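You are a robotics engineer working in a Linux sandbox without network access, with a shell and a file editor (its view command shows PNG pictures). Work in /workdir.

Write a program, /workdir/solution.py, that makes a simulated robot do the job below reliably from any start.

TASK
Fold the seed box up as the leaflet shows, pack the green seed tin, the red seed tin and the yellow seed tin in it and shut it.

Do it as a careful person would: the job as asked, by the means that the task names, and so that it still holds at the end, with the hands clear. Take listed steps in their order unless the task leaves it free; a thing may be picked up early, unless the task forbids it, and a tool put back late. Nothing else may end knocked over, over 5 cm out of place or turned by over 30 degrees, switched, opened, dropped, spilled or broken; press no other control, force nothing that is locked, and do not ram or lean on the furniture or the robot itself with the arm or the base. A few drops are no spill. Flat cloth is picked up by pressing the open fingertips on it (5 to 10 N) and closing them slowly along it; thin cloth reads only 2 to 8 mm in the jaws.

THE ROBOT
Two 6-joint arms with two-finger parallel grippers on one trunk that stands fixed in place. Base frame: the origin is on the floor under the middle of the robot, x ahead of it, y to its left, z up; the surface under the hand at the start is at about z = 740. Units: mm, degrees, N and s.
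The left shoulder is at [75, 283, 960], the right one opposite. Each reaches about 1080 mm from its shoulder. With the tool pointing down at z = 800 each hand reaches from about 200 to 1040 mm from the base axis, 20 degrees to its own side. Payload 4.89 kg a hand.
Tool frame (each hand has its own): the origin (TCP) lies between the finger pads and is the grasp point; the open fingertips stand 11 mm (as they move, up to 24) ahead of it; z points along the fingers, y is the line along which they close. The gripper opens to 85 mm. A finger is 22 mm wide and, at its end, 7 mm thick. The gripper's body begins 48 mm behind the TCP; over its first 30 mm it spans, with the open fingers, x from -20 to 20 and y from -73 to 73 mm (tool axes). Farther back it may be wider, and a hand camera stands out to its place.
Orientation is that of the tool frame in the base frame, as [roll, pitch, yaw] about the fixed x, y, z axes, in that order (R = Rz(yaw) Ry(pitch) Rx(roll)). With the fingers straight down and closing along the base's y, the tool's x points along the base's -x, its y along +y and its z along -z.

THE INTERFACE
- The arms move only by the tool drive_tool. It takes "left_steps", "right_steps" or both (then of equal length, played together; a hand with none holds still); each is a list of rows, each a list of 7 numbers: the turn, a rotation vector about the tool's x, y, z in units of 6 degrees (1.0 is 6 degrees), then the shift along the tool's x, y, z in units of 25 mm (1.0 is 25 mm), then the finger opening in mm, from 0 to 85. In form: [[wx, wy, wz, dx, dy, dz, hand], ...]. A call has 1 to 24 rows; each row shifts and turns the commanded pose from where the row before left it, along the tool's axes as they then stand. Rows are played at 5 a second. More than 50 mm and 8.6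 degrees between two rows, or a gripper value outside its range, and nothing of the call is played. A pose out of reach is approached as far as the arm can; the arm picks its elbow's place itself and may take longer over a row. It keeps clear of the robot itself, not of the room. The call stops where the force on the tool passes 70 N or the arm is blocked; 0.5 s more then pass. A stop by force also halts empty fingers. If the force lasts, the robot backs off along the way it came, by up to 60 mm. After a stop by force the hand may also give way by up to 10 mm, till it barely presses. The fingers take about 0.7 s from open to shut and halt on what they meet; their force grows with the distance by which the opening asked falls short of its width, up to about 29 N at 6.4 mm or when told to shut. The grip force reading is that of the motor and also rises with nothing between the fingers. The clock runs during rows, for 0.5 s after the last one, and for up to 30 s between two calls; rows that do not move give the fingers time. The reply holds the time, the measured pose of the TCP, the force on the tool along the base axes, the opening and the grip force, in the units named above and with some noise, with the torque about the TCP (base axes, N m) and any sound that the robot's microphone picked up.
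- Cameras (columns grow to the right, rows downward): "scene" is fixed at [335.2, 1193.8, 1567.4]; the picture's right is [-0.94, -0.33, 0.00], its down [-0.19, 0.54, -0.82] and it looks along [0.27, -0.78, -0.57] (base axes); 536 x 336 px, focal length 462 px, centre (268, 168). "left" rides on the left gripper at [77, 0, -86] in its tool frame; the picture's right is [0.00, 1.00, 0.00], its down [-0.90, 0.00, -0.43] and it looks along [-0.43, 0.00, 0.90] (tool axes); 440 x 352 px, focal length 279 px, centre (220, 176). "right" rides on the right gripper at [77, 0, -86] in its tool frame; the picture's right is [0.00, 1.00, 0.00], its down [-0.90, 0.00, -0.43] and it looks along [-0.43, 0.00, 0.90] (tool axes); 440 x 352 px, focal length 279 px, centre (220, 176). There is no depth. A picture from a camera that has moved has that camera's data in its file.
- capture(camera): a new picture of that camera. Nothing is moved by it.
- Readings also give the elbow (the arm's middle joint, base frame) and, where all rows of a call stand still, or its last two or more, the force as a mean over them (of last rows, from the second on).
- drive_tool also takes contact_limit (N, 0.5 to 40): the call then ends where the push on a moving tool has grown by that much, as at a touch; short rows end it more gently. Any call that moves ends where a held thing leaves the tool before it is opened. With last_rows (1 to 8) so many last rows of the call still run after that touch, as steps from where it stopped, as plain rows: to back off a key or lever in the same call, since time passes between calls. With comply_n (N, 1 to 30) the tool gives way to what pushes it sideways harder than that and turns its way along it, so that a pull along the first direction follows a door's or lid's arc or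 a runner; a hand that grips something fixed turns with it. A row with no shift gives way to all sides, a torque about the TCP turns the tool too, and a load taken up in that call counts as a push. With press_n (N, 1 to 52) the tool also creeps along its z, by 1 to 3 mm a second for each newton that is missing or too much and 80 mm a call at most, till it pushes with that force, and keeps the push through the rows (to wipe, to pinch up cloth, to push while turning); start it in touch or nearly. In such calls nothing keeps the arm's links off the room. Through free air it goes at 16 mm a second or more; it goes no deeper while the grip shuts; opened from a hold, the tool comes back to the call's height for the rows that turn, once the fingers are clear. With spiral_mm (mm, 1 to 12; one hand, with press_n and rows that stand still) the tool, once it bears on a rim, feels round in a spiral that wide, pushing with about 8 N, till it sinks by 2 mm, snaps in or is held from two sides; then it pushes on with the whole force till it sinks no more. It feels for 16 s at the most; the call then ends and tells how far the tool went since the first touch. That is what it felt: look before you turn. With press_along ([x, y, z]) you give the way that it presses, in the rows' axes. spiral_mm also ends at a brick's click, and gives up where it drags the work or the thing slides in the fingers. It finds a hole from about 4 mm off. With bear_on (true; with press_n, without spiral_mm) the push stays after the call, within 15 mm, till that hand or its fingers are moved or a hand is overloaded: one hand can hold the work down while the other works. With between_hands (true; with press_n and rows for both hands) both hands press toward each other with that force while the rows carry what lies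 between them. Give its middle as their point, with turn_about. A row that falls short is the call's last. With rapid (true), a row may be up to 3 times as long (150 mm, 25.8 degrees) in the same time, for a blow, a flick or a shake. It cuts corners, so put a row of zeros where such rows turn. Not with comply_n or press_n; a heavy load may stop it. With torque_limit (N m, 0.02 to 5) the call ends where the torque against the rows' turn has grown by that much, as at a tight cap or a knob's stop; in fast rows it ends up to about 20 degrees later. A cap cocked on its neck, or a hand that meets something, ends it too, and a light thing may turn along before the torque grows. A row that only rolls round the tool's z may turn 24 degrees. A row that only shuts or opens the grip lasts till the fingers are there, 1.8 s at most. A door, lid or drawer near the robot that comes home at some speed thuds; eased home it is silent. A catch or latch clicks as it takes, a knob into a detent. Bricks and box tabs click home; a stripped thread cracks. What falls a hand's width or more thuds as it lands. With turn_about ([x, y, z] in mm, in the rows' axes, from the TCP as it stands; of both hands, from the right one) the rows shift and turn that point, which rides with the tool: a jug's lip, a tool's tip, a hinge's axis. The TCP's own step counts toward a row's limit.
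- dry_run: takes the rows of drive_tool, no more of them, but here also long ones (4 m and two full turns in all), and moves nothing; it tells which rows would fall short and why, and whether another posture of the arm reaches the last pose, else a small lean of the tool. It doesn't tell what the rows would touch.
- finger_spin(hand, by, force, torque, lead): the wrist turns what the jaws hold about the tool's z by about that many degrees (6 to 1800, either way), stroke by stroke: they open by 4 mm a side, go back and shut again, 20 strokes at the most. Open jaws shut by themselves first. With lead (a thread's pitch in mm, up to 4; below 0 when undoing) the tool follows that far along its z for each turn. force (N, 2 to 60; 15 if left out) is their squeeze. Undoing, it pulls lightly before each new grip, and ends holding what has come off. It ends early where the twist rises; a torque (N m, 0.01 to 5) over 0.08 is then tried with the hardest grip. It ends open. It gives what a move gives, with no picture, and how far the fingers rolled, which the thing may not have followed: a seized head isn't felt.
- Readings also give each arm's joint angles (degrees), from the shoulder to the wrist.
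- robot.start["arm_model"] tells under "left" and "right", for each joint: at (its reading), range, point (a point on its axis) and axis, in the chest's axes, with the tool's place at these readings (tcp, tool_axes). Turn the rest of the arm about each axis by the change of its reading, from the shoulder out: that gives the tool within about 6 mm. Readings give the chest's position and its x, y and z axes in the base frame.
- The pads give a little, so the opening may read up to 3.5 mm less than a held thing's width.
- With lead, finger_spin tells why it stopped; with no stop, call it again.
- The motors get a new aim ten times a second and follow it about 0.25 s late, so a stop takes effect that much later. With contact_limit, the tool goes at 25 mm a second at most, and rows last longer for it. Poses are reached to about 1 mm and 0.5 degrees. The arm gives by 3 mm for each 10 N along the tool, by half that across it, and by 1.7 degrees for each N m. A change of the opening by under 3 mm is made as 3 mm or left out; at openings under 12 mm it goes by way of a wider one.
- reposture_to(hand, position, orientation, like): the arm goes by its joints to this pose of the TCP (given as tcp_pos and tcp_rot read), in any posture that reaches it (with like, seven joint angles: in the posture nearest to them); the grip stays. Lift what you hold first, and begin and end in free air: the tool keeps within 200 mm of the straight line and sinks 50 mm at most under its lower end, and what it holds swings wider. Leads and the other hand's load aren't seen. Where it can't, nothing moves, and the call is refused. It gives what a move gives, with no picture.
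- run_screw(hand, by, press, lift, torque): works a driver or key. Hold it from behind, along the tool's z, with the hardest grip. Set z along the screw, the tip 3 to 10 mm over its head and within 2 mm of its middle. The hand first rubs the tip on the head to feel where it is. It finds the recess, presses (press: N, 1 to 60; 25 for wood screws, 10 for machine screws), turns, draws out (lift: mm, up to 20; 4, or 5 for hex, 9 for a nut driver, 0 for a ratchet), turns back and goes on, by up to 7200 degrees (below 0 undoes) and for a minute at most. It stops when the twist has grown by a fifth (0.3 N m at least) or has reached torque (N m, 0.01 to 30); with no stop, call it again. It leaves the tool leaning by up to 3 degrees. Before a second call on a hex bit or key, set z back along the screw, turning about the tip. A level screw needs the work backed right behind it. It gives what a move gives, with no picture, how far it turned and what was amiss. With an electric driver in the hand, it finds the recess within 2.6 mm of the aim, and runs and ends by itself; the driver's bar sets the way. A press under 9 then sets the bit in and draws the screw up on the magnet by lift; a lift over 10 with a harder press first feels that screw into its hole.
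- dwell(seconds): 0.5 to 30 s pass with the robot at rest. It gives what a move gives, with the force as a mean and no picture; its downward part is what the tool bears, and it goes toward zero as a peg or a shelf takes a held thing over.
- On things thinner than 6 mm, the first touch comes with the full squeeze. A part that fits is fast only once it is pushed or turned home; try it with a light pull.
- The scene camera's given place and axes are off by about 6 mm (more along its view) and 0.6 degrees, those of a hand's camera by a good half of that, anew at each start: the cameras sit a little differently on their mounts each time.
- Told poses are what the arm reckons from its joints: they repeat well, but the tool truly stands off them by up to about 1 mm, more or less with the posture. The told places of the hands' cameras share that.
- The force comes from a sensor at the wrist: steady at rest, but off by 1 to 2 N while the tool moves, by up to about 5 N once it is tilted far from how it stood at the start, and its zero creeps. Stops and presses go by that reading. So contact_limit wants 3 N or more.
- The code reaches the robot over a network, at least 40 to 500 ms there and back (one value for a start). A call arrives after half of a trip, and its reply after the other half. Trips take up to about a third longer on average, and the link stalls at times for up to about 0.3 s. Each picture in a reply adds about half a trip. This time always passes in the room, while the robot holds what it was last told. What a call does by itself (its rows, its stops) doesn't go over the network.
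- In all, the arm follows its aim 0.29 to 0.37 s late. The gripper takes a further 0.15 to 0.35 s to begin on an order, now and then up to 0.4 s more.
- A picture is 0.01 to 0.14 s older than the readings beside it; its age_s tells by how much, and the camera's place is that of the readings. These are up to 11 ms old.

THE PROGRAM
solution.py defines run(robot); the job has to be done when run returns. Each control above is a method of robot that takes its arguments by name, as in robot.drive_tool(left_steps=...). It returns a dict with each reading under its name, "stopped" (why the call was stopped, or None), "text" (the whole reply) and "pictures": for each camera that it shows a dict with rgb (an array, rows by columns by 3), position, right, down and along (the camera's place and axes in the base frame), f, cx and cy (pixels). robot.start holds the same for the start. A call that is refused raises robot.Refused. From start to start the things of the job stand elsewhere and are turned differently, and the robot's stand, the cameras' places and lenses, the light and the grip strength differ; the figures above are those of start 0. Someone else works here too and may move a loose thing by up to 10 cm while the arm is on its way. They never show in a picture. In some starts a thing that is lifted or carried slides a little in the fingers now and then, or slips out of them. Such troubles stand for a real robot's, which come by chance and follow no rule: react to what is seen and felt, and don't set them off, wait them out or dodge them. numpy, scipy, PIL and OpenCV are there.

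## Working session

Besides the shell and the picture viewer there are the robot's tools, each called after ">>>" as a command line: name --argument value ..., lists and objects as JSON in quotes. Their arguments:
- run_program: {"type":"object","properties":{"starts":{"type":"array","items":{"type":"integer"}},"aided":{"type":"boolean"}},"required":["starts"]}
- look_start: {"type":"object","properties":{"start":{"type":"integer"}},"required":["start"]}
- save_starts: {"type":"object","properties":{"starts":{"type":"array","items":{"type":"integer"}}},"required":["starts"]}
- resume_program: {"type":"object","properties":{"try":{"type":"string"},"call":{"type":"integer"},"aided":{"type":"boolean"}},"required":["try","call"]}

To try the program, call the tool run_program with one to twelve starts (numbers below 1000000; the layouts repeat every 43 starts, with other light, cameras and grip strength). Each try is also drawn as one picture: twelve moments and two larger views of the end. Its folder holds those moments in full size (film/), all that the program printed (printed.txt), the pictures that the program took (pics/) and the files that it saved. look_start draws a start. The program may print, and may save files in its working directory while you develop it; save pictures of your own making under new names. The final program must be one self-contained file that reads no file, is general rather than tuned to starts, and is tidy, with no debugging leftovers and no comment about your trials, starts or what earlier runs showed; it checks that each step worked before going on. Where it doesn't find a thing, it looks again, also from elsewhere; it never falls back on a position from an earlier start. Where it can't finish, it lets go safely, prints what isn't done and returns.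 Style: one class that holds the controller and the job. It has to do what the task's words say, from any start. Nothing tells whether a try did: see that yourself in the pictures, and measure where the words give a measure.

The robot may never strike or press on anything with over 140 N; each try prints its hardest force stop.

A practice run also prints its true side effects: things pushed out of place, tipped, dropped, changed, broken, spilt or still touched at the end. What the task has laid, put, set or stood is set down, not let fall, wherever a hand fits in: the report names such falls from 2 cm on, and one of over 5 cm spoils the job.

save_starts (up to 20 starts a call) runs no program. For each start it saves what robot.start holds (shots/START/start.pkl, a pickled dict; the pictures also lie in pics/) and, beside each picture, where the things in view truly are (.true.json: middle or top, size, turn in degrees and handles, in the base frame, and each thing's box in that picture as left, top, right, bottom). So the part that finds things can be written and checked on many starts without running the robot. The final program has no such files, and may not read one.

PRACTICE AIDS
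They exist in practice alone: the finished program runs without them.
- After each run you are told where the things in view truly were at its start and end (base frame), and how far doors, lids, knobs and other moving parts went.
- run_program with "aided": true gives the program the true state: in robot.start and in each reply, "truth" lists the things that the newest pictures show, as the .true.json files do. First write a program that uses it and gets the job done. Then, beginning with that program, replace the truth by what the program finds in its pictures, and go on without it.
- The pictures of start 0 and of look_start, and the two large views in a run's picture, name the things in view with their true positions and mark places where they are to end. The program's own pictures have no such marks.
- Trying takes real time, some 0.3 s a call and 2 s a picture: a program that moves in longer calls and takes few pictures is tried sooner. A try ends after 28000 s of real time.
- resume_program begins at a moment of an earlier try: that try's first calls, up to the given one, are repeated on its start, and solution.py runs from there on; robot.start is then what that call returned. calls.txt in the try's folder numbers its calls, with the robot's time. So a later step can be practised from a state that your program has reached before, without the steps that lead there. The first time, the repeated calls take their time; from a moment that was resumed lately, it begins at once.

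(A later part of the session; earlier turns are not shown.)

>>> run_program --starts '[78,168,63,64,65,66,67,68,69,70,71,73]'

```text
start 78: the program ran to its end; ended at 840 s after 372 calls; force stops 0; side effects: none; picture: runs/069_start78/film.png
truly, at the start (base frame, mm): seed box middle [750.0, 130.0, 741.0], turned -30.0 degrees; seed tin middle [836.0, -139.0, 749.0], turned -57.0 degrees; seed box inside top [751.0, 131.0, 743.0], turned -30.0 degrees; seed tin middle [727.0, -206.0, 749.0], turned -72.0 degrees; seed tin middle [911.0, -304.0, 749.0], turned -148.0 degrees; seed box left back ear middle [702.0, 292.0, 741.0], turned to 0.0 degrees (shut 90.0, open 0.0); seed box left lid wing middle [769.0, 387.0, 741.0], turned to 0.0 degrees (shut 90.0, open 0.0); seed box back wall middle [808.0, 231.0, 741.0], turned to -0.0 degrees (shut 90.0, open 0.0); seed box left side middle [644.0, 191.0, 741.0], turned to 0.0 degrees (shut 90.0, open 0.0); seed box lid middle [864.0, 328.0, 741.0], turned to 0.0 degrees (shut 90.0, open 0.0); seed box lid flap middle [918.0, 422.0, 741.0], turned to 0.0 degrees (shut 90.0, open 0.0); seed box right back ear middle [914.0, 170.0, 741.0], turned to 0.0 degrees (shut 90.0, open 0.0); seed box right lid wing middle [963.0, 276.0, 741.0], turned to 0.0 degrees (shut 90.0, open 0.0); seed box left front ear middle [585.0, 89.0, 741.0], turned to -0.0 degrees (shut 90.0, open 0.0); seed box right side middle [856.0, 69.0, 741.0], turned to 0.0 degrees (shut 90.0, open 0.0); seed box front wall middle [691.0, 28.0, 741.0], turned to -0.0 degrees (shut 90.0, open 0.0)
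truly, at the end (base frame, mm): seed box middle [700.0, 140.0, 741.0], turned -3.0 degrees; seed box inside top [700.0, 142.0, 743.0], turned -3.0 degrees; seed box wall top middle [695.0, 52.0, 793.0], turned to 90.2 degrees (shut 90.0, open 0.0); seed box lid flap middle [696.0, 60.0, 771.0], turned to 87.0 degrees (shut 90.0, open 0.0); seed box lid middle [700.0, 148.0, 792.0], turned to 92.6 degrees (shut 90.0, open 0.0); seed box inner wall middle [696.0, 56.0, 767.0], turned to 89.0 degrees (shut 90.0, open 0.0); seed box front wall middle [695.0, 49.0, 767.0], turned to 89.4 degrees (shut 90.0, open 0.0); seed box left lid wing middle [608.0, 148.0, 772.0], turned to 89.7 degrees (shut 90.0, open 0.0); seed box left side middle [603.0, 145.0, 767.0], turned to 90.2 degrees (shut 90.0, open 0.0); seed box right lid wing middle [790.0, 140.0, 772.0], turned to 94.4 degrees (shut 90.0, open 0.0); seed box right side middle [796.0, 136.0, 767.0], turned to 90.2 degrees (shut 90.0, open 0.0); seed box left back ear middle [636.0, 232.0, 767.0], turned to 89.6 degrees (shut 90.0, open 0.0); seed box back wall middle [704.0, 233.0, 767.0], turned to 87.5 degrees (shut 90.0, open 0.0); seed box right back ear middle [771.0, 226.0, 767.0], turned to 89.5 degrees (shut 90.0, open 0.0)
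truly, parts that move: seed box left back ear turns from 90 (shut) to 0 (open) degrees: 0 at the start, -76.4 to 172 on the way, 89.6 at the end; seed box left lid wing turns from 90 (shut) to 0 (open) degrees: 0 at the start, -0.2 to 169.5 on the way, 89.7 at the end; seed box back wall turns from 90 (shut) to 0 (open) degrees: -0 at the start, -0 to 90.8 on the way, 87.5 at the end; seed box left side turns from 90 (shut) to 0 (open) degrees: 0 at the start, -0.2 to 160.4 on the way, 90.2 at the end; seed box lid turns from 90 (shut) to 0 (open) degrees: 0 at the start, -2.7 to 92.6 on the way, 92.6 at the end; seed box lid flap turns from 90 (shut) to 0 (open) degrees: 0 at the start, 0 to 105.8 on the way, 87 at the end; seed box right back ear turns from 90 (shut) to 0 (open) degrees: 0 at the start, -78 to 172 on the way, 89.5 at the end; seed box right lid wing turns from 90 (shut) to 0 (open) degrees: 0 at the start, 0 to 170.4 on the way, 94.4 at the end
The box is folded, packed and shut.

start 168: the program ran to its end; ended at 1051 s after 427 calls; force stops 0; side effects: none; picture: runs/069_start168/film.png
truly, at the start (base frame, mm): seed box middle [706.0, 259.0, 741.0], turned 169.0 degrees; seed tin middle [656.0, -170.0, 749.0], turned -167.0 degrees; seed box inside top [706.0, 257.0, 743.0], turned 169.0 degrees; seed tin middle [796.0, -215.0, 749.0], turned 179.0 degrees; seed tin middle [1010.0, -29.0, 749.0], turned 27.0 degrees; seed box right back ear middle [565.0, 166.0, 741.0], turned to 0.0 degrees (shut 90.0, open 0.0); seed box right side middle [586.0, 281.0, 741.0], turned to 0.0 degrees (shut 90.0, open 0.0); seed box lid flap middle [644.0, -72.0, 741.0], turned to 0.0 degrees (shut 90.0, open 0.0); seed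 box right lid wing middle [553.0, 51.0, 741.0], turned to 0.0 degrees (shut 90.0, open 0.0); seed box right front ear middle [608.0, 397.0, 741.0], turned to -0.0 degrees (shut 90.0, open 0.0); seed box back wall middle [684.0, 143.0, 741.0], turned to -0.0 degrees (shut 90.0, open 0.0); seed box lid middle [664.0, 33.0, 741.0], turned to 0.0 degrees (shut 90.0, open 0.0); seed box front wall middle [728.0, 374.0, 741.0], turned to -0.0 degrees (shut 90.0, open 0.0); seed box left lid wing middle [773.0, 9.0, 741.0], turned to 0.0 degrees (shut 90.0, open 0.0); seed box wall top middle [733.0, 402.0, 741.0], turned to -0.0 degrees (shut 90.0, open 0.0); seed box inner wall middle [738.0, 430.0, 741.0], turned to -0.0 degrees (shut 90.0, open 0.0)
truly, at the end (base frame, mm): seed box middle [658.0, 194.0, 741.0], turned -2.0 degrees; seed box inside top [658.0, 196.0, 743.0], turned -2.0 degrees; seed box wall top middle [656.0, 106.0, 793.0], turned to 86.9 degrees (shut 90.0, open 0.0); seed box lid flap middle [656.0, 114.0, 771.0], turned to 87.2 degrees (shut 90.0, open 0.0); seed box lid middle [659.0, 201.0, 792.0], turned to 92.5 degrees (shut 90.0, open 0.0); seed box inner wall middle [656.0, 110.0, 768.0], turned to 92.3 degrees (shut 90.0, open 0.0); seed box front wall middle [656.0, 102.0, 767.0], turned to 89.4 degrees (shut 90.0, open 0.0); seed box left lid wing middle [566.0, 200.0, 772.0], turned to 89.6 degrees (shut 90.0, open 0.0); seed box left side middle [562.0, 197.0, 767.0], turned to 90.1 degrees (shut 90.0, open 0.0); seed box right lid wing middle [749.0, 195.0, 773.0], turned to 95.4 degrees (shut 90.0, open 0.0); seed box right side middle [755.0, 192.0, 767.0], turned to 90.1 degrees (shut 90.0, open 0.0); seed box left back ear middle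 [593.0, 284.0, 767.0], turned to 89.7 degrees (shut 90.0, open 0.0); seed box back wall middle [661.0, 287.0, 767.0], turned to 87.5 degrees (shut 90.0, open 0.0); seed box right back ear middle [729.0, 281.0, 767.0], turned to 89.5 degrees (shut 90.0, open 0.0)
truly, parts that move: seed box right back ear turns from 90 (shut) to 0 (open) degrees: 0 at the start, -77.7 to 172.1 on the way, 89.5 at the end; seed box right side turns from 90 (shut) to 0 (open) degrees: 0 at the start, 0 to 160.7 on the way, 90.1 at the end; seed box lid flap turns from 90 (shut) to 0 (open) degrees: 0 at the start, 0 to 112.2 on the way, 87.2 at the end; seed box right lid wing turns from 90 (shut) to 0 (open) degrees: 0 at the start, 0 to 170.1 on the way, 95.4 at the end; seed box right front ear turns from 90 (shut) to 0 (open) degrees: -0 at the start, -77.8 to 157.9 on the way, 89.6 at the end; seed box back wall turns from 90 (shut) to 0 (open) degrees: -0 at the start, -1.1 to 90.8 on the way, 87.5 at the end; seed box lid turns from 90 (shut) to 0 (open) degrees: 0 at the start, -6.3 to 92.5 on the way, 92.5 at the end; seed box front wall turns from 90 (shut) to 0 (open) degrees: -0 at the start, -0 to 90.5 on the way, 89.4 at the end
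The box is folded, packed and shut.

start 63: the program ran to its end; ended at 662 s after 307 calls; force stops 0; side effects: none; picture: runs/069_start63/film.png
truly, at the start (base frame, mm): seed box middle [766.0, 158.0, 741.0], turned 1.0 degrees; seed tin middle [976.0, -246.0, 749.0], turned 160.0 degrees; seed box inside top [766.0, 160.0, 743.0], turned 1.0 degrees; seed tin middle [847.0, -194.0, 749.0], turned -179.0 degrees; seed tin middle [956.0, -47.0, 749.0], turned 144.0 degrees; seed box left back ear middle [642.0, 272.0, 741.0], turned to 0.0 degrees (shut 90.0, open 0.0); seed box left side middle [644.0, 155.0, 741.0], turned to -0.0 degrees (shut 90.0, open 0.0); seed box left lid wing middle [649.0, 388.0, 741.0], turned to 0.0 degrees (shut 90.0, open 0.0); seed box back wall middle [764.0, 275.0, 741.0], turned to -0.0 degrees (shut 90.0, open 0.0); seed box left front ear middle [647.0, 38.0, 741.0], turned to -0.0 degrees (shut 90.0, open 0.0); seed box lid middle [761.0, 387.0, 741.0], turned to 0.0 degrees (shut 90.0, open 0.0); seed box inner wall middle [770.0, -16.0, 741.0], turned to -0.0 degrees (shut 90.0, open 0.0); seed box front wall middle [769.0, 41.0, 741.0], turned to -0.0 degrees (shut 90.0, open 0.0); seed box wall top middle [770.0, 12.0, 741.0], turned to -0.0 degrees (shut 90.0, open 0.0); seed box right back ear middle [886.0, 278.0, 741.0], turned to 0.0 degrees (shut 90.0, open 0.0); seed box right side middle [888.0, 161.0, 741.0], turned to 0.0 degrees (shut 90.0, open 0.0)
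truly, at the end (base frame, mm): seed box middle [756.0, 84.0, 741.0], turned 0.0 degrees; seed box wall top middle [757.0, -5.0, 793.0], turned to 87.5 degrees (shut 90.0, open 0.0); seed box lid flap middle [757.0, 4.0, 770.0], turned to 86.8 degrees (shut 90.0, open 0.0); seed box lid middle [756.0, 91.0, 792.0], turned to 92.9 degrees (shut 90.0, open 0.0); seed box front wall middle [757.0, -8.0, 767.0], turned to 89.4 degrees (shut 90.0, open 0.0); seed box left lid wing middle [664.0, 88.0, 772.0], turned to 90.0 degrees (shut 90.0, open 0.0); seed box left side middle [660.0, 84.0, 767.0], turned to 90.1 degrees (shut 90.0, open 0.0); seed box right lid wing middle [847.0, 88.0, 772.0], turned to 92.7 degrees (shut 90.0, open 0.0); seed box right side middle [853.0, 84.0, 767.0], turned to 90.2 degrees (shut 90.0, open 0.0); seed box left back ear middle [688.0, 172.0, 767.0], turned to 89.5 degrees (shut 90.0, open 0.0); seed box back wall middle [756.0, 177.0, 767.0], turned to 87.6 degrees (shut 90.0, open 0.0); seed box right back ear middle [824.0, 172.0, 767.0], turned to 89.5 degrees (shut 90.0, open 0.0)
truly, parts that move: seed box left back ear turns from 90 (shut) to 0 (open) degrees: 0 at the start, -75.8 to 172 on the way, 89.5 at the end; seed box left side turns from 90 (shut) to 0 (open) degrees: -0 at the start, -0.3 to 160.3 on the way, 90.1 at the end; seed box left lid wing turns from 90 (shut) to 0 (open) degrees: 0 at the start, -0.4 to 167.6 on the way, 90 at the end; seed box back wall turns from 90 (shut) to 0 (open) degrees: -0 at the start, -0 to 90.8 on the way, 87.6 at the end; seed box left front ear turns from 90 (shut) to 0 (open) degrees: -0 at the start, -76.4 to 161.3 on the way, 89.6 at the end; seed box lid turns from 90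 (shut) to 0 (open) degrees: 0 at the start, -2.3 to 92.9 on the way, 92.9 at the end; seed box inner wall turns from 90 (shut) to 0 (open) degrees: -0 at the start, -1.6 to 108.9 on the way, 91.6 at the end; seed box front wall turns from 90 (shut) to 0 (open) degrees: -0 at the start, -0 to 90.5 on the way, 89.4 at the end
The box is folded, packed and shut.

start 64: the program ran to its end; ended at 723 s after 308 calls; force stops 0; side effects: none; picture: runs/069_start64/film.png
truly, at the start (base frame, mm): seed box middle [752.0, 164.0, 741.0], turned 23.0 degrees; seed tin middle [800.0, -114.0, 749.0], turned 58.0 degrees; seed box inside top [751.0, 165.0, 743.0], turned 23.0 degrees; seed tin middle [755.0, -227.0, 749.0], turned 9.0 degrees; seed tin middle [950.0, -77.0, 749.0], turned -35.0 degrees; seed box back wall middle [707.0, 272.0, 741.0], turned to -0.0 degrees (shut 90.0, open 0.0); seed box lid middle [664.0, 375.0, 741.0], turned to -0.0 degrees (shut 90.0, open 0.0); seed box left back ear middle [594.0, 225.0, 741.0], turned to 0.0 degrees (shut 90.0, open 0.0); seed box left lid wing middle [559.0, 335.0, 741.0], turned to 0.0 degrees (shut 90.0, open 0.0); seed box right back ear middle [820.0, 318.0, 741.0], turned to 0.0 degrees (shut 90.0, open 0.0); seed box left front ear middle [684.0, 8.0, 741.0], turned to -0.0 degrees (shut 90.0, open 0.0); seed box left side middle [639.0, 117.0, 741.0], turned to 0.0 degrees (shut 90.0, open 0.0); seed box right lid wing middle [766.0, 421.0, 741.0], turned to 0.0 degrees (shut 90.0, open 0.0); seed box lid flap middle [622.0, 475.0, 741.0], turned to 0.0 degrees (shut 90.0, open 0.0); seed box right side middle [865.0, 211.0, 741.0], turned to 0.0 degrees (shut 90.0, open 0.0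); seed box inner wall middle [819.0, 3.0, 741.0], turned to -0.0 degrees (shut 90.0, open 0.0)
truly, at the end (base frame, mm): seed box middle [707.0, 145.0, 741.0], turned 2.0 degrees; seed box inside top [707.0, 147.0, 743.0], turned 2.0 degrees; seed box wall top middle [711.0, 57.0, 793.0], turned to 89.7 degrees (shut 90.0, open 0.0); seed box lid flap middle [710.0, 65.0, 770.0], turned to 86.9 degrees (shut 90.0, open 0.0); seed box lid middle [707.0, 152.0, 792.0], turned to 92.8 degrees (shut 90.0, open 0.0); seed box inner wall middle [710.0, 60.0, 767.0], turned to 89.5 degrees (shut 90.0, open 0.0); seed box front wall middle [711.0, 53.0, 767.0], turned to 89.4 degrees (shut 90.0, open 0.0); seed box left lid wing middle [615.0, 146.0, 772.0], turned to 89.7 degrees (shut 90.0, open 0.0); seed box left side middle [611.0, 142.0, 767.0], turned to 90.4 degrees (shut 90.0, open 0.0); seed box right lid wing middle [798.0, 152.0, 772.0], turned to 94.0 degrees (shut 90.0, open 0.0); seed box right side middle [804.0, 148.0, 767.0], turned to 90.4 degrees (shut 90.0, open 0.0); seed box left back ear middle [637.0, 231.0, 767.0], turned to 89.8 degrees (shut 90.0, open 0.0); seed box back wall middle [704.0, 238.0, 767.0], turned to 87.6 degrees (shut 90.0, open 0.0); seed box right back ear middle [772.0, 236.0, 767.0], turned to 89.5 degrees (shut 90.0, open 0.0)
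truly, parts that move: seed box back wall turns from 90 (shut) to 0 (open) degrees: -0 at the start, -0 to 90.8 on the way, 87.6 at the end; seed box lid turns from 90 (shut) to 0 (open) degrees: -0 at the start, -2.2 to 92.8 on the way, 92.8 at the end; seed box left back ear turns from 90 (shut) to 0 (open) degrees: 0 at the start, -76 to 172 on the way, 89.8 at the end; seed box left lid wing turns from 90 (shut) to 0 (open) degrees: 0 at the start, -0.3 to 166.4 on the way, 89.7 at the end; seed box right back ear turns from 90 (shut) to 0 (open) degrees: 0 at the start, -77.5 to 172 on the way, 89.5 at the end; seed box left front ear turns from 90 (shut) to 0 (open) degrees: -0 at the start, -76 to 162.1 on the way, 89.6 at the end; seed box left side turns from 90 (shut) to 0 (open) degrees: 0 at the start, -0.2 to 160.2 on the way, 90.4 at the end; seed box right lid wing turns from 90 (shut) to 0 (open) degrees: 0 at the start, 0 to 167.9 on the way, 94 at the end
The box is folded, packed and shut.

start 65: the program ran to its end; ended at 747 s after 335 calls; force stops 0; side effects: none; picture: runs/069_start65/film.png
truly, at the start (base frame, mm): seed box middle [778.0, 107.0, 741.0], turned -12.0 degrees; seed tin middle [731.0, -173.0, 749.0], turned 113.0 degrees; seed box inside top [778.0, 109.0, 743.0], turned -12.0 degrees; seed tin middle [892.0, -122.0, 749.0], turned 89.0 degrees; seed tin middle [905.0, -285.0, 749.0], turned 149.0 degrees; seed box left side middle [658.0, 133.0, 741.0], turned to 0.0 degrees (shut 90.0, open 0.0); seed box left back ear middle [683.0, 247.0, 741.0], turned to 0.0 degrees (shut 90.0, open 0.0); seed box left front ear middle [634.0, 18.0, 741.0], turned to -0.0 degrees (shut 90.0, open 0.0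); seed box left lid wing middle [717.0, 358.0, 741.0], turned to 0.0 degrees (shut 90.0, open 0.0); seed box back wall middle [802.0, 222.0, 741.0], turned to -0.0 degrees (shut 90.0, open 0.0); seed box front wall middle [753.0, -7.0, 741.0], turned to -0.0 degrees (shut 90.0, open 0.0); seed box inner wall middle [741.0, -63.0, 741.0], turned to -0.0 degrees (shut 90.0, open 0.0); seed box wall top middle [747.0, -35.0, 741.0], turned to -0.0 degrees (shut 90.0, open 0.0); seed box lid middle [826.0, 332.0, 741.0], turned to 0.0 degrees (shut 90.0, open 0.0)
truly, at the end (base frame, mm): seed box middle [711.0, 143.0, 741.0], turned 0.0 degrees; seed box inside top [711.0, 144.0, 743.0], turned 0.0 degrees; seed box wall top middle [711.0, 54.0, 793.0], turned to 89.4 degrees (shut 90.0, open 0.0); seed box lid flap middle [711.0, 62.0, 771.0], turned to 87.1 degrees (shut 90.0, open 0.0); seed box lid middle [711.0, 150.0, 792.0], turned to 92.6 degrees (shut 90.0, open 0.0); seed box inner wall middle [711.0, 58.0, 767.0], turned to 89.8 degrees (shut 90.0, open 0.0); seed box front wall middle [711.0, 51.0, 767.0], turned to 89.4 degrees (shut 90.0, open 0.0); seed box left lid wing middle [619.0, 147.0, 772.0], turned to 89.7 degrees (shut 90.0, open 0.0); seed box left side middle [615.0, 143.0, 767.0], turned to 90.0 degrees (shut 90.0, open 0.0); seed box right lid wing middle [802.0, 146.0, 772.0], turned to 93.0 degrees (shut 90.0, open 0.0); seed box right side middle [808.0, 142.0, 767.0], turned to 90.0 degrees (shut 90.0, open 0.0); seed box left back ear middle [644.0, 232.0, 767.0], turned to 89.5 degrees (shut 90.0, open 0.0); seed box back wall middle [712.0, 235.0, 767.0], turned to 87.5 degrees (shut 90.0, open 0.0); seed box right back ear middle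 [780.0, 231.0, 767.0], turned to 89.5 degrees (shut 90.0, open 0.0)
truly, parts that move: seed box left side turns from 90 (shut) to 0 (open) degrees: 0 at the start, -0.1 to 160.1 on the way, 90 at the end; seed box left back ear turns from 90 (shut) to 0 (open) degrees: 0 at the start, -75.7 to 172 on the way, 89.5 at the end; seed box left front ear turns from 90 (shut) to 0 (open) degrees: -0 at the start, -75.8 to 160.7 on the way, 89.6 at the end; seed box left lid wing turns from 90 (shut) to 0 (open) degrees: 0 at the start, -0.5 to 166.1 on the way, 89.7 at the end; seed box back wall turns from 90 (shut) to 0 (open) degrees: -0 at the start, -0 to 90.8 on the way, 87.5 at the end; seed box front wall turns from 90 (shut) to 0 (open) degrees: -0 at the start, -0 to 90.5 on the way, 89.4 at the end; seed box inner wall turns from 90 (shut) to 0 (open) degrees: -0 at the start, -1.6 to 109.2 on the way, 89.8 at the end; seed box wall top turns from 90 (shut) to 0 (open) degrees: -0 at the start, -0 to 98 on the way, 89.4 at the end
The box is folded, packed and shut.

start 66: the program ran to its end; ended at 673 s after 308 calls; force stops 0; side effects: none; picture: runs/069_start66/film.png
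truly, at the start (base frame, mm): seed box middle [655.0, 270.0, 741.0], turned 5.0 degrees; seed tin middle [603.0, -26.0, 749.0], turned -122.0 degrees; seed box inside top [655.0, 271.0, 743.0], turned 5.0 degrees; seed tin middle [720.0, -61.0, 749.0], turned 41.0 degrees; seed tin middle [827.0, -156.0, 749.0], turned 1.0 degrees; seed box left side middle [533.0, 260.0, 741.0], turned to 0.0 degrees (shut 90.0, open 0.0); seed box left front ear middle [542.0, 143.0, 741.0], turned to -0.0 degrees (shut 90.0, open 0.0); seed box left back ear middle [524.0, 376.0, 741.0], turned to 0.0 degrees (shut 90.0, open 0.0); seed box front wall middle [664.0, 153.0, 741.0], turned to -0.0 degrees (shut 90.0, open 0.0); seed box back wall middle [645.0, 386.0, 741.0], turned to -0.0 degrees (shut 90.0, open 0.0); seed box wall top middle [666.0, 124.0, 741.0], turned to -0.0 degrees (shut 90.0, open 0.0); seed box inner wall middle [669.0, 96.0, 741.0], turned to -0.0 degrees (shut 90.0, open 0.0); seed box left lid wing middle [524.0, 493.0, 741.0], turned to 0.0 degrees (shut 90.0, open 0.0); seed box right side middle [776.0, 279.0, 741.0], turned to 0.0 degrees (shut 90.0, open 0.0); seed box lid middle [636.0, 498.0, 741.0], turned to 0.0 degrees (shut 90.0, open 0.0); seed box right front ear middle [786.0, 162.0, 741.0], turned to -0.0 degrees (shut 90.0, open 0.0)
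truly, at the end (base frame, mm): seed box middle [612.0, 233.0, 741.0], turned -1.0 degrees; seed box inside top [612.0, 234.0, 743.0], turned -1.0 degrees; seed box wall top middle [611.0, 144.0, 793.0], turned to 90.2 degrees (shut 90.0, open 0.0); seed box lid flap middle [611.0, 152.0, 770.0], turned to 86.9 degrees (shut 90.0, open 0.0); seed box lid middle [612.0, 240.0, 792.0], turned to 92.8 degrees (shut 90.0, open 0.0); seed box inner wall middle [611.0, 148.0, 767.0], turned to 89.0 degrees (shut 90.0, open 0.0); seed box front wall middle [611.0, 141.0, 767.0], turned to 89.4 degrees (shut 90.0, open 0.0); seed box left lid wing middle [520.0, 237.0, 772.0], turned to 90.0 degrees (shut 90.0, open 0.0); seed box left side middle [515.0, 234.0, 767.0], turned to 90.3 degrees (shut 90.0, open 0.0); seed box right lid wing middle [702.0, 236.0, 772.0], turned to 93.6 degrees (shut 90.0, open 0.0); seed box right side middle [708.0, 232.0, 767.0], turned to 90.4 degrees (shut 90.0, open 0.0); seed box left back ear middle [545.0, 322.0, 767.0], turned to 89.5 degrees (shut 90.0, open 0.0); seed box back wall middle [612.0, 325.0, 767.0], turned to 87.5 degrees (shut 90.0, open 0.0); seed box right back ear middle [680.0, 320.0, 767.0], turned to 89.5 degrees (shut 90.0, open 0.0); leaflet middle [985.0, 243.0, 873.0], turned -98.0 degrees
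truly, parts that move: seed box left side turns from 90 (shut) to 0 (open) degrees: 0 at the start, -0.1 to 160.3 on the way, 90.3 at the end; seed box left front ear turns from 90 (shut) to 0 (open) degrees: -0 at the start, -76.4 to 164.2 on the way, 89.6 at the end; seed box left back ear turns from 90 (shut) to 0 (open) degrees: 0 at the start, -75.9 to 172.1 on the way, 89.5 at the end; seed box front wall turns from 90 (shut) to 0 (open) degrees: -0 at the start, -0 to 90.6 on the way, 89.4 at the end; seed box back wall turns from 90 (shut) to 0 (open) degrees: -0 at the start, -0 to 90.8 on the way, 87.5 at the end; seed box wall top turns from 90 (shut) to 0 (open) degrees: -0 at the start, -0 to 98.2 on the way, 90.2 at the end; seed box inner wall turns from 90 (shut) to 0 (open) degrees: -0 at the start, -1.6 to 109.1 on the way, 89 at the end; seed box left lid wing turns from 90 (shut) to 0 (open) degrees: 0 at the start, -0.2 to 165.9 on the way, 90 at the end
The box is folded, packed and shut.

start 67: the program ran to its end; ended at 731 s after 328 calls; force stops 0; side effects: none; picture: runs/069_start67/film.png
truly, at the start (base frame, mm): seed box middle [823.0, 203.0, 741.0], turned -5.0 degrees; seed tin middle [748.0, -65.0, 749.0], turned 32.0 degrees; seed box inside top [823.0, 205.0, 743.0], turned -5.0 degrees; seed tin middle [879.0, -142.0, 749.0], turned -2.0 degrees; seed tin middle [1032.0, -92.0, 749.0], turned -53.0 degrees; seed box left back ear middle [712.0, 330.0, 741.0], turned to 0.0 degrees (shut 90.0, open 0.0); seed box left side middle [701.0, 214.0, 741.0], turned to 0.0 degrees (shut 90.0, open 0.0); seed box left lid wing middle [732.0, 444.0, 741.0], turned to 0.0 degrees (shut 90.0, open 0.0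); seed box back wall middle [833.0, 320.0, 741.0], turned to -0.0 degrees (shut 90.0, open 0.0); seed box left front ear middle [691.0, 97.0, 741.0], turned to -0.0 degrees (shut 90.0, open 0.0); seed box lid middle [843.0, 431.0, 741.0], turned to 0.0 degrees (shut 90.0, open 0.0); seed box inner wall middle [808.0, 29.0, 741.0], turned to -0.0 degrees (shut 90.0, open 0.0)
truly, at the end (base frame, mm): seed box middle [755.0, 87.0, 741.0], turned -2.0 degrees; seed box inside top [755.0, 89.0, 743.0], turned -2.0 degrees; seed box wall top middle [751.0, -1.0, 792.0], turned to 91.5 degrees (shut 90.0, open 0.0); seed box lid flap middle [751.0, 7.0, 770.0], turned to 86.9 degrees (shut 90.0, open 0.0); seed box lid middle [755.0, 95.0, 792.0], turned to 92.8 degrees (shut 90.0, open 0.0); seed box front wall middle [751.0, -4.0, 767.0], turned to 89.4 degrees (shut 90.0, open 0.0); seed box inner wall middle [751.0, 3.0, 767.0], turned to 87.7 degrees (shut 90.0, open 0.0); seed box left lid wing middle [663.0, 95.0, 772.0], turned to 89.5 degrees (shut 90.0, open 0.0); seed box left side middle [658.0, 91.0, 767.0], turned to 90.1 degrees (shut 90.0, open 0.0); seed box right lid wing middle [845.0, 88.0, 772.0], turned to 94.5 degrees (shut 90.0, open 0.0); seed box right side middle [851.0, 84.0, 767.0], turned to 90.1 degrees (shut 90.0, open 0.0); seed box left back ear middle [690.0, 178.0, 767.0], turned to 89.5 degrees (shut 90.0, open 0.0); seed box back wall middle [758.0, 180.0, 767.0], turned to 87.5 degrees (shut 90.0, open 0.0); seed box right back ear middle [826.0, 173.0, 767.0], turned to 89.5 degrees (shut 90.0, open 0.0)
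truly, parts that move: seed box left back ear turns from 90 (shut) to 0 (open) degrees: 0 at the start, -74.9 to 172 on the way, 89.5 at the end; seed box left side turns from 90 (shut) to 0 (open) degrees: 0 at the start, -0.4 to 160.3 on the way, 90.1 at the end; seed box left lid wing turns from 90 (shut) to 0 (open) degrees: 0 at the start, -0.2 to 167.1 on the way, 89.5 at the end; seed box back wall turns from 90 (shut) to 0 (open) degrees: -0 at the start, -0 to 90.8 on the way, 87.5 at the end; seed box left front ear turns from 90 (shut) to 0 (open) degrees: -0 at the start, -76.6 to 163.6 on the way, 89.6 at the end; seed box lid turns from 90 (shut) to 0 (open) degrees: 0 at the start, -2.8 to 92.8 on the way, 92.8 at the end; seed box inner wall turns from 90 (shut) to 0 (open) degrees: -0 at the start, -1.3 to 108.5 on the way, 87.7 at the end; seed box wall top turns from 90 (shut) to 0 (open) degrees: -0 at the start, -0 to 98.2 on the way, 91.5 at the end
The box is folded, packed and shut.

start 68: the program ran to its end; ended at 682 s after 296 calls; force stops 0; side effects: none; picture: runs/069_start68/film.png
truly, at the start (base frame, mm): seed box middle [683.0, 172.0, 741.0], turned 2.0 degrees; seed tin middle [711.0, -224.0, 749.0], turned -33.0 degrees; seed box inside top [683.0, 174.0, 743.0], turned 2.0 degrees; seed tin middle [864.0, -175.0, 749.0], turned -113.0 degrees; seed tin middle [842.0, -77.0, 749.0], turned 2.0 degrees; seed box back wall middle [678.0, 290.0, 741.0], turned to -0.0 degrees (shut 90.0, open 0.0); seed box left side middle [561.0, 168.0, 741.0], turned to 0.0 degrees (shut 90.0, open 0.0); seed box left back ear middle [557.0, 285.0, 741.0], turned to 0.0 degrees (shut 90.0, open 0.0); seed box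 front wall middle [687.0, 55.0, 741.0], turned to -0.0 degrees (shut 90.0, open 0.0); seed box right side middle [805.0, 177.0, 741.0], turned to 0.0 degrees (shut 90.0, open 0.0); seed box inner wall middle [689.0, -2.0, 741.0], turned to -0.0 degrees (shut 90.0, open 0.0); seed box right back ear middle [800.0, 293.0, 741.0], turned to 0.0 degrees (shut 90.0, open 0.0); seed box left front ear middle [565.0, 51.0, 741.0], turned to -0.0 degrees (shut 90.0, open 0.0); seed box wall top middle [688.0, 26.0, 741.0], turned to -0.0 degrees (shut 90.0, open 0.0); seed box lid middle [675.0, 401.0, 741.0], turned to 0.0 degrees (shut 90.0, open 0.0); seed box left lid wing middle [563.0, 401.0, 741.0], turned to 0.0 degrees (shut 90.0, open 0.0)
truly, at the end (base frame, mm): seed box middle [656.0, 189.0, 741.0], turned 0.0 degrees; seed box inside top [656.0, 191.0, 743.0], turned 0.0 degrees; seed box wall top middle [656.0, 100.0, 793.0], turned to 89.6 degrees (shut 90.0, open 0.0); seed box lid flap middle [656.0, 109.0, 771.0], turned to 87.2 degrees (shut 90.0, open 0.0); seed box lid middle [656.0, 196.0, 792.0], turned to 92.5 degrees (shut 90.0, open 0.0); seed box inner wall middle [656.0, 104.0, 767.0], turned to 89.6 degrees (shut 90.0, open 0.0); seed box front wall middle [656.0, 97.0, 767.0], turned to 89.4 degrees (shut 90.0, open 0.0); seed box left lid wing middle [564.0, 192.0, 772.0], turned to 89.3 degrees (shut 90.0, open 0.0); seed box left side middle [560.0, 189.0, 767.0], turned to 90.1 degrees (shut 90.0, open 0.0); seed box right lid wing middle [747.0, 193.0, 772.0], turned to 93.6 degrees (shut 90.0, open 0.0); seed box right side middle [752.0, 189.0, 767.0], turned to 90.3 degrees (shut 90.0, open 0.0); seed box left back ear middle [588.0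, 277.0, 767.0], turned to 89.6 degrees (shut 90.0, open 0.0); seed box back wall middle [656.0, 282.0, 767.0], turned to 87.5 degrees (shut 90.0, open 0.0); seed box right back ear middle [724.0, 277.0, 767.0], turned to 89.5 degrees (shut 90.0, open 0.0)
truly, parts that move: seed box back wall turns from 90 (shut) to 0 (open) degrees: -0 at the start, -0 to 90.8 on the way, 87.5 at the end; seed box left side turns from 90 (shut) to 0 (open) degrees: 0 at the start, -0.3 to 160.1 on the way, 90.1 at the end; seed box left back ear turns from 90 (shut) to 0 (open) degrees: 0 at the start, -75.7 to 172.1 on the way, 89.6 at the end; seed box front wall turns from 90 (shut) to 0 (open) degrees: -0 at the start, -0 to 90.5 on the way, 89.4 at the end; seed box right side turns from 90 (shut) to 0 (open) degrees: 0 at the start, 0 to 160.7 on the way, 90.3 at the end; seed box inner wall turns from 90 (shut) to 0 (open) degrees: -0 at the start, -1.3 to 108.5 on the way, 89.6 at the end; seed box right back ear turns from 90 (shut) to 0 (open) degrees: 0 at the start, -77.6 to 172.1 on the way, 89.5 at the end; seed box left front ear turns from 90 (shut) to 0 (open) degrees: -0 at the start, -75.8 to 161.3 on the way, 89.6 at the end
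The box is folded, packed and shut.

start 69: the program ran to its end; ended at 668 s after 311 calls; force stops 0; side effects: none; picture: runs/069_start69/film.png
truly, at the start (base frame, mm): seed box middle [608.0, 146.0, 741.0], turned 2.0 degrees; seed tin middle [557.0, -225.0, 749.0], turned -121.0 degrees; seed box inside top [608.0, 147.0, 743.0], turned 2.0 degrees; seed tin middle [691.0, -222.0, 749.0], turned -105.0 degrees; seed tin middle [786.0, -147.0, 749.0], turned 64.0 degrees; seed box back wall middle [603.0, 263.0, 741.0], turned to -0.0 degrees (shut 90.0, open 0.0); seed box right back ear middle [725.0, 268.0, 741.0], turned to 0.0 degrees (shut 90.0, open 0.0); seed box lid middle [598.0, 375.0, 741.0], turned to 0.0 degrees (shut 90.0, open 0.0); seed box right lid wing middle [710.0, 383.0, 741.0], turned to 0.0 degrees (shut 90.0, open 0.0); seed box right side middle [730.0, 151.0, 741.0], turned to 0.0 degrees (shut 90.0, open 0.0); seed box left back ear middle [481.0, 257.0, 741.0], turned to 0.0 degrees (shut 90.0, open 0.0); leaflet middle [939.0, 170.0, 873.0], turned -96.0 degrees; seed box left lid wing middle [486.0, 373.0, 741.0], turned to 0.0 degrees (shut 90.0, open 0.0); seed box left side middle [486.0, 141.0, 741.0], turned to 0.0 degrees (shut 90.0, open 0.0); seed box inner wall middle [616.0, -29.0, 741.0], turned to -0.0 degrees (shut 90.0, open 0.0); seed box lid flap middle [594.0, 482.0, 741.0], turned to 0.0 degrees (shut 90.0, open 0.0)
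truly, at the end (base frame, mm): seed box middle [560.0, 256.0, 741.0], turned -2.0 degrees; seed box inside top [560.0, 257.0, 743.0], turned -2.0 degrees; seed box wall top middle [557.0, 167.0, 793.0], turned to 89.1 degrees (shut 90.0, open 0.0); seed box lid flap middle [558.0, 176.0, 771.0], turned to 87.2 degrees (shut 90.0, open 0.0); seed box lid middle [560.0, 263.0, 792.0], turned to 92.5 degrees (shut 90.0, open 0.0); seed box inner wall middle [558.0, 171.0, 768.0], turned to 90.1 degrees (shut 90.0, open 0.0); seed box front wall middle [557.0, 164.0, 767.0], turned to 89.4 degrees (shut 90.0, open 0.0); seed box left lid wing middle [468.0, 262.0, 772.0], turned to 89.7 degrees (shut 90.0, open 0.0); seed box left side middle [463.0, 258.0, 767.0], turned to 90.1 degrees (shut 90.0, open 0.0); seed box right lid wing middle [651.0, 257.0, 773.0], turned to 91.9 degrees (shut 90.0, open 0.0); seed box right side middle [656.0, 253.0, 767.0], turned to 90.2 degrees (shut 90.0, open 0.0); seed box left back ear middle [494.0, 346.0, 767.0], turned to 89.5 degrees (shut 90.0, open 0.0); seed box back wall middle [562.0, 348.0, 767.0], turned to 87.5 degrees (shut 90.0, open 0.0); seed box right back ear middle [630.0, 342.0, 767.0], turned to 89.5 degrees (shut 90.0, open 0.0); leaflet middle [939.0, 170.0, 873.0], turned -96.0 degrees
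truly, parts that move: seed box back wall turns from 90 (shut) to 0 (open) degrees: -0 at the start, -0 to 90.8 on the way, 87.5 at the end; seed box right back ear turns from 90 (shut) to 0 (open) degrees: 0 at the start, -77.3 to 172 on the way, 89.5 at the end; seed box lid turns from 90 (shut) to 0 (open) degrees: 0 at the start, -2.3 to 92.5 on the way, 92.5 at the end; seed box right lid wing turns from 90 (shut) to 0 (open) degrees: 0 at the start, 0 to 166.2 on the way, 91.9 at the end; seed box right side turns from 90 (shut) to 0 (open) degrees: 0 at the start, 0 to 160.6 on the way, 90.2 at the end; seed box left back ear turns from 90 (shut) to 0 (open) degrees: 0 at the start, -74.7 to 172.1 on the way, 89.5 at the end; seed box left lid wing turns from 90 (shut) to 0 (open) degrees: 0 at the start, -0.1 to 164 on the way, 89.7 at the end; seed box left side turns from 90 (shut) to 0 (open) degrees: 0 at the start, -0.1 to 160.1 on the way, 90.1 at the end
The box is folded, packed and shut.

start 70: the program ran to its end; ended at 774 s after 308 calls; force stops 0; side effects: none; picture: runs/069_start70/film.png
truly, at the start (base frame, mm): seed box middle [759.0, 151.0, 741.0], turned 16.0 degrees; seed tin middle [684.0, -209.0, 749.0], turned -34.0 degrees; seed box inside top [759.0, 153.0, 743.0], turned 16.0 degrees; seed tin middle [800.0, -241.0, 749.0], turned -68.0 degrees; seed tin middle [844.0, -114.0, 749.0], turned -38.0 degrees; seed box left back ear middle [610.0, 231.0, 741.0], turned to 0.0 degrees (shut 90.0, open 0.0); seed box left lid wing middle [589.0, 345.0, 741.0], turned to 0.0 degrees (shut 90.0, open 0.0); seed box back wall middle [728.0, 264.0, 741.0], turned to -0.0 degrees (shut 90.0, open 0.0);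 seed box left side middle [642.0, 118.0, 741.0], turned to 0.0 degrees (shut 90.0, open 0.0); seed box lid middle [697.0, 372.0, 741.0], turned to 0.0 degrees (shut 90.0, open 0.0); seed box left front ear middle [674.0, 5.0, 741.0], turned to -0.0 degrees (shut 90.0, open 0.0); seed box lid flap middle [668.0, 476.0, 741.0], turned to 0.0 degrees (shut 90.0, open 0.0); seed box right back ear middle [845.0, 297.0, 741.0], turned to 0.0 degrees (shut 90.0, open 0.0); seed box right lid wing middle [804.0, 406.0, 741.0], turned to 0.0 degrees (shut 90.0, open 0.0); seed box front wall middle [791.0, 39.0, 741.0], turned to -0.0 degrees (shut 90.0, open 0.0); seed box right side middle [877.0, 184.0, 741.0], turned to 0.0 degrees (shut 90.0, open 0.0)
truly, at the end (base frame, mm): seed box middle [657.0, 187.0, 741.0], turned -1.0 degrees; seed box inside top [657.0, 189.0, 743.0], turned -1.0 degrees; seed box wall top middle [656.0, 99.0, 793.0], turned to 89.2 degrees (shut 90.0, open 0.0); seed box lid flap middle [656.0, 107.0, 771.0], turned to 87.1 degrees (shut 90.0, open 0.0); seed box lid middle [657.0, 195.0, 792.0], turned to 92.5 degrees (shut 90.0, open 0.0); seed box inner wall middle [656.0, 103.0, 768.0], turned to 90.0 degrees (shut 90.0, open 0.0); seed box front wall middle [656.0, 96.0, 767.0], turned to 89.4 degrees (shut 90.0, open 0.0); seed box left lid wing middle [565.0, 192.0, 772.0], turned to 89.9 degrees (shut 90.0, open 0.0); seed box left side middle [561.0, 189.0, 767.0], turned to 90.0 degrees (shut 90.0, open 0.0); seed box right lid wing middle [747.0, 190.0, 772.0], turned to 94.9 degrees (shut 90.0, open 0.0); seed box right side middle [753.0, 186.0, 767.0], turned to 90.0 degrees (shut 90.0, open 0.0); seed box left back ear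 middle [590.0, 277.0, 767.0], turned to 89.5 degrees (shut 90.0, open 0.0); seed box back wall middle [658.0, 280.0, 767.0], turned to 87.5 degrees (shut 90.0, open 0.0); seed box right back ear middle [726.0, 275.0, 767.0], turned to 89.5 degrees (shut 90.0, open 0.0)
truly, parts that move: seed box left back ear turns from 90 (shut) to 0 (open) degrees: 0 at the start, -74.8 to 172.1 on the way, 89.5 at the end; seed box left lid wing turns from 90 (shut) to 0 (open) degrees: 0 at the start, -0.2 to 166 on the way, 89.9 at the end; seed box back wall turns from 90 (shut) to 0 (open) degrees: -0 at the start, -0 to 90.8 on the way, 87.5 at the end; seed box left side turns from 90 (shut) to 0 (open) degrees: 0 at the start, -0.3 to 159.8 on the way, 90 at the end; seed box lid turns from 90 (shut) to 0 (open) degrees: 0 at the start, -2.4 to 92.5 on the way, 92.5 at the end; seed box left front ear turns from 90 (shut) to 0 (open) degrees: -0 at the start, -74.8 to 163.1 on the way, 89.6 at the end; seed box lid flap turns from 90 (shut) to 0 (open) degrees: 0 at the start, 0 to 112.1 on the way, 87.1 at the end; seed box right back ear turns from 90 (shut) to 0 (open) degrees: 0 at the start, -77 to 172 on the way, 89.5 at the end
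The box is folded, packed and shut.

start 71: the program ran to its end; ended at 773 s after 362 calls; force stops 0; side effects: none; picture: runs/069_start71/film.png
truly, at the start (base frame, mm): seed box middle [665.0, 236.0, 741.0], turned -21.0 degrees; seed tin middle [574.0, -194.0, 749.0], turned 98.0 degrees; seed box inside top [666.0, 238.0, 743.0], turned -21.0 degrees; seed tin middle [687.0, -89.0, 749.0], turned 34.0 degrees; seed tin middle [825.0, 24.0, 749.0], turned 5.0 degrees; seed box left back ear middle [592.0, 388.0, 741.0], turned to 0.0 degrees (shut 90.0, open 0.0); seed box left side middle [551.0, 279.0, 741.0], turned to 0.0 degrees (shut 90.0, open 0.0); seed box back wall middle [707.0, 346.0, 741.0], turned to -0.0 degrees (shut 90.0, open 0.0); seed box left lid wing middle [642.0, 493.0, 741.0], turned to 0.0 degrees (shut 90.0, open 0.0); seed box lid middle [746.0, 451.0, 741.0], turned to 0.0 degrees (shut 90.0, open 0.0); seed box left front ear middle [510.0, 169.0, 741.0], turned to -0.0 degrees (shut 90.0, open 0.0); seed box inner wall middle [604.0, 73.0, 741.0], turned to -0.0 degrees (shut 90.0, open 0.0); seed box right back ear middle [821.0, 302.0, 741.0], turned to 0.0 degrees (shut 90.0, open 0.0); seed box front wall middle [624.0, 126.0, 741.0], turned to -0.0 degrees (shut 90.0, open 0.0); seed box right front ear middle [738.0, 83.0, 741.0], turned to -0.0 degrees (shut 90.0, open 0.0); seed box right side middle [780.0, 193.0, 741.0], turned to 0.0 degrees (shut 90.0, open 0.0)
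truly, at the end (base frame, mm): seed box middle [608.0, 234.0, 741.0], turned -1.0 degrees; seed box inside top [608.0, 236.0, 743.0], turned -1.0 degrees; seed box wall top middle [606.0, 146.0, 793.0], turned to 86.8 degrees (shut 90.0, open 0.0); seed box lid flap middle [606.0, 154.0, 770.0], turned to 87.0 degrees (shut 90.0, open 0.0); seed box lid middle [608.0, 241.0, 792.0], turned to 92.7 degrees (shut 90.0, open 0.0); seed box inner wall middle [606.0, 149.0, 768.0], turned to 92.4 degrees (shut 90.0, open 0.0); seed box front wall middle [606.0, 142.0, 767.0], turned to 89.4 degrees (shut 90.0, open 0.0); seed box left lid wing middle [516.0, 240.0, 772.0], turned to 89.6 degrees (shut 90.0, open 0.0); seed box left side middle [512.0, 236.0, 767.0], turned to 90.2 degrees (shut 90.0, open 0.0); seed box right lid wing middle [699.0, 236.0, 772.0], turned to 92.9 degrees (shut 90.0, open 0.0); seed box right side middle [704.0, 232.0, 767.0], turned to 90.4 degrees (shut 90.0, open 0.0); seed box left back ear middle [542.0, 324.0, 767.0], turned to 89.6 degrees (shut 90.0, open 0.0); seed box back wall middle [610.0, 327.0, 767.0], turned to 87.5 degrees (shut 90.0, open 0.0); seed box right back ear middle [678.0, 321.0, 767.0], turned to 89.5 degrees (shut 90.0, open 0.0)
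truly, parts that move: seed box left back ear turns from 90 (shut) to 0 (open) degrees: 0 at the start, -75.6 to 172 on the way, 89.6 at the end; seed box left side turns from 90 (shut) to 0 (open) degrees: 0 at the start, -0.1 to 160.1 on the way, 90.2 at the end; seed box back wall turns from 90 (shut) to 0 (open) degrees: -0 at the start, -0 to 90.8 on the way, 87.5 at the end; seed box left lid wing turns from 90 (shut) to 0 (open) degrees: 0 at the start, 0 to 166 on the way, 89.6 at the end; seed box lid turns from 90 (shut) to 0 (open) degrees: 0 at the start, -2.6 to 92.7 on the way, 92.7 at the end; seed box left front ear turns from 90 (shut) to 0 (open) degrees: -0 at the start, -75.7 to 161.4 on the way, 89.6 at the end; seed box inner wall turns from 90 (shut) to 0 (open) degrees: -0 at the start, -1.7 to 108.7 on the way, 92.4 at the end; seed box right back ear turns from 90 (shut) to 0 (open) degrees: 0 at the start, -77.2 to 172 on the way, 89.5 at the end
The box is folded, packed and shut.

start 73: the program ran to its end; ended at 661 s after 316 calls; force stops 0; side effects: none; picture: runs/069_start73/film.png
truly, at the start (base frame, mm): seed box middle [707.0, 244.0, 741.0], turned 16.0 degrees; seed tin middle [648.0, -232.0, 749.0], turned 172.0 degrees; seed box inside top [707.0, 246.0, 743.0], turned 16.0 degrees; seed tin middle [642.0, -96.0, 749.0], turned 6.0 degrees; seed tin middle [883.0, 28.0, 749.0], turned 124.0 degrees; seed box back wall middle [674.0, 357.0, 741.0], turned to -0.0 degrees (shut 90.0, open 0.0); seed box right back ear middle [791.0, 390.0, 741.0], turned to 0.0 degrees (shut 90.0, open 0.0); seed box right side middle [824.0, 278.0, 741.0], turned to 0.0 degrees (shut 90.0, open 0.0); seed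 box left back ear middle [557.0, 322.0, 741.0], turned to 0.0 degrees (shut 90.0, open 0.0); seed box left side middle [590.0, 210.0, 741.0], turned to 0.0 degrees (shut 90.0, open 0.0); seed box lid middle [643.0, 464.0, 741.0], turned to 0.0 degrees (shut 90.0, open 0.0); seed box right lid wing middle [749.0, 499.0, 741.0], turned to 0.0 degrees (shut 90.0, open 0.0); seed box front wall middle [740.0, 132.0, 741.0], turned to -0.0 degrees (shut 90.0, open 0.0); seed box left lid wing middle [534.0, 436.0, 741.0], turned to 0.0 degrees (shut 90.0, open 0.0); seed box right front ear middle [857.0, 166.0, 741.0], turned to -0.0 degrees (shut 90.0, open 0.0); seed box wall top middle [748.0, 104.0, 741.0], turned to -0.0 degrees (shut 90.0, open 0.0)
truly, at the end (base frame, mm): seed box middle [657.0, 190.0, 741.0], turned -1.0 degrees; seed box inside top [657.0, 192.0, 743.0], turned -1.0 degrees; seed box wall top middle [656.0, 101.0, 793.0], turned to 88.6 degrees (shut 90.0, open 0.0); seed box lid flap middle [656.0, 110.0, 771.0], turned to 87.1 degrees (shut 90.0, open 0.0); seed box lid middle [657.0, 197.0, 792.0], turned to 92.5 degrees (shut 90.0, open 0.0); seed box inner wall middle [656.0, 105.0, 768.0], turned to 90.6 degrees (shut 90.0, open 0.0); seed box front wall middle [656.0, 98.0, 767.0], turned to 89.4 degrees (shut 90.0, open 0.0); seed box left lid wing middle [565.0, 195.0, 772.0], turned to 90.2 degrees (shut 90.0, open 0.0); seed box left side middle [561.0, 191.0, 767.0], turned to 90.4 degrees (shut 90.0, open 0.0); seed box right lid wing middle [748.0, 193.0, 772.0], turned to 92.7 degrees (shut 90.0, open 0.0); seed box right side middle [753.0, 189.0, 767.0], turned to 90.3 degrees (shut 90.0, open 0.0); seed box left back ear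 middle [590.0, 279.0, 767.0], turned to 89.5 degrees (shut 90.0, open 0.0); seed box back wall middle [658.0, 283.0, 767.0], turned to 87.5 degrees (shut 90.0, open 0.0); seed box right back ear middle [726.0, 278.0, 767.0], turned to 89.5 degrees (shut 90.0, open 0.0)
truly, parts that move: seed box back wall turns from 90 (shut) to 0 (open) degrees: -0 at the start, -0 to 90.8 on the way, 87.5 at the end; seed box right back ear turns from 90 (shut) to 0 (open) degrees: 0 at the start, -77.9 to 172.1 on the way, 89.5 at the end; seed box right side turns from 90 (shut) to 0 (open) degrees: 0 at the start, 0 to 160.8 on the way, 90.3 at the end; seed box left back ear turns from 90 (shut) to 0 (open) degrees: 0 at the start, -75.9 to 172.1 on the way, 89.5 at the end; seed box left side turns from 90 (shut) to 0 (open) degrees: 0 at the start, -0.3 to 160.3 on the way, 90.4 at the end; seed box lid turns from 90 (shut) to 0 (open) degrees: 0 at the start, -2.4 to 92.5 on the way, 92.5 at the end; seed box right lid wing turns from 90 (shut) to 0 (open) degrees: 0 at the start, 0 to 170.5 on the way, 92.7 at the end; seed box front wall turns from 90 (shut) to 0 (open) degrees: -0 at the start, -0 to 90.6 on the way, 89.4 at the end
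The box is folded, packed and shut.
```

```bash
cd /workdir && cp solution.py bak/solution_069.py && cp -r src bak/src_069 && python3 tools/tins.py 069; cat tools/tins.py
```

```text
"""montage of each try's second-last picture, and call statistics"""
import sys, glob
from PIL import Image, ImageDraw
runs=[d for a in sys.argv[1:] for d in sorted(glob.glob(f'/workdir/runs/{a}_start*'))]
W=Image.new('RGB',(250*6,200*((len(runs)+5)//6)))
for i,d in enumerate(runs):
    p=sorted(glob.glob(d+'/pics/*.png'))
    m=Image.open(p[-2]).convert('RGB').crop((130,40,400,256)).resize((250,200)); ImageDraw.Draw(m).text((3,3),d.split('/')[-1],fill=(255,255,0))
    W.paste(m,((i%6)*250,(i//6)*200))
W.save('/workdir/tmp/m.png')
```

View /workdir/tmp/m.png

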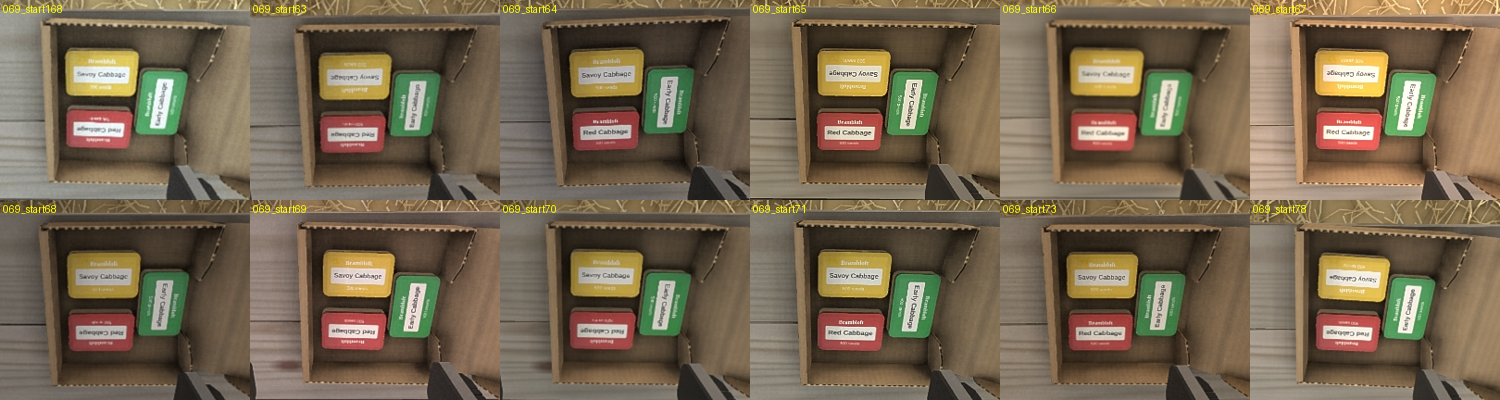

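```bash
cd /workdir && ls runs/069_start63 runs/069_start63/film; head -20 runs/069_start63/calls.txt; for d in runs/069_start*; do echo $d $(grep -c . $d/calls.txt) $(cat $d/printed.txt | tr '\n' '|'); done; grep -il "left the tool" runs/069_start*/calls.txt
```

```text
runs/069_start63:
calls.txt
film
film.png
pics
printed.txt
solution.py

runs/069_start63/film:
00_0s.png
01_24s.png
02_51s.png
03_91s.png
04_121s.png
05_155s.png
06_196s.png
07_256s.png
08_323s.png
09_450s.png
10_560s.png
11_662s.png
1 1.5 s drive_tool
2 1.6 s capture
3 1.8 s capture
4 6.3 s drive_tool
5 6.4 s capture
6 8.6 s drive_tool
7 10.4 s drive_tool
8 12.3 s drive_tool
9 15.5 s drive_tool
10 16.8 s drive_tool
11 18.6 s drive_tool
12 18.7 s capture
13 21.1 s drive_tool
14 24.0 s drive_tool
15 26.9 s drive_tool
16 28.9 s drive_tool
17 29.0 s capture
18 31.8 s drive_tool
19 31.9 s capture
20 33.4 s drive_tool
runs/069_start168 427 The box is folded, packed and shut.|
runs/069_start63 307 The box is folded, packed and shut.|
runs/069_start64 308 The box is folded, packed and shut.|
runs/069_start65 335 The box is folded, packed and shut.|
runs/069_start66 308 The box is folded, packed and shut.|
runs/069_start67 328 The box is folded, packed and shut.|
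runs/069_start68 296 The box is folded, packed and shut.|
runs/069_start69 311 The box is folded, packed and shut.|
runs/069_start70 308 The box is folded, packed and shut.|
runs/069_start71 362 The box is folded, packed and shut.|
runs/069_start73 316 The box is folded, packed and shut.|
runs/069_start78 372 The box is folded, packed and shut.|
```

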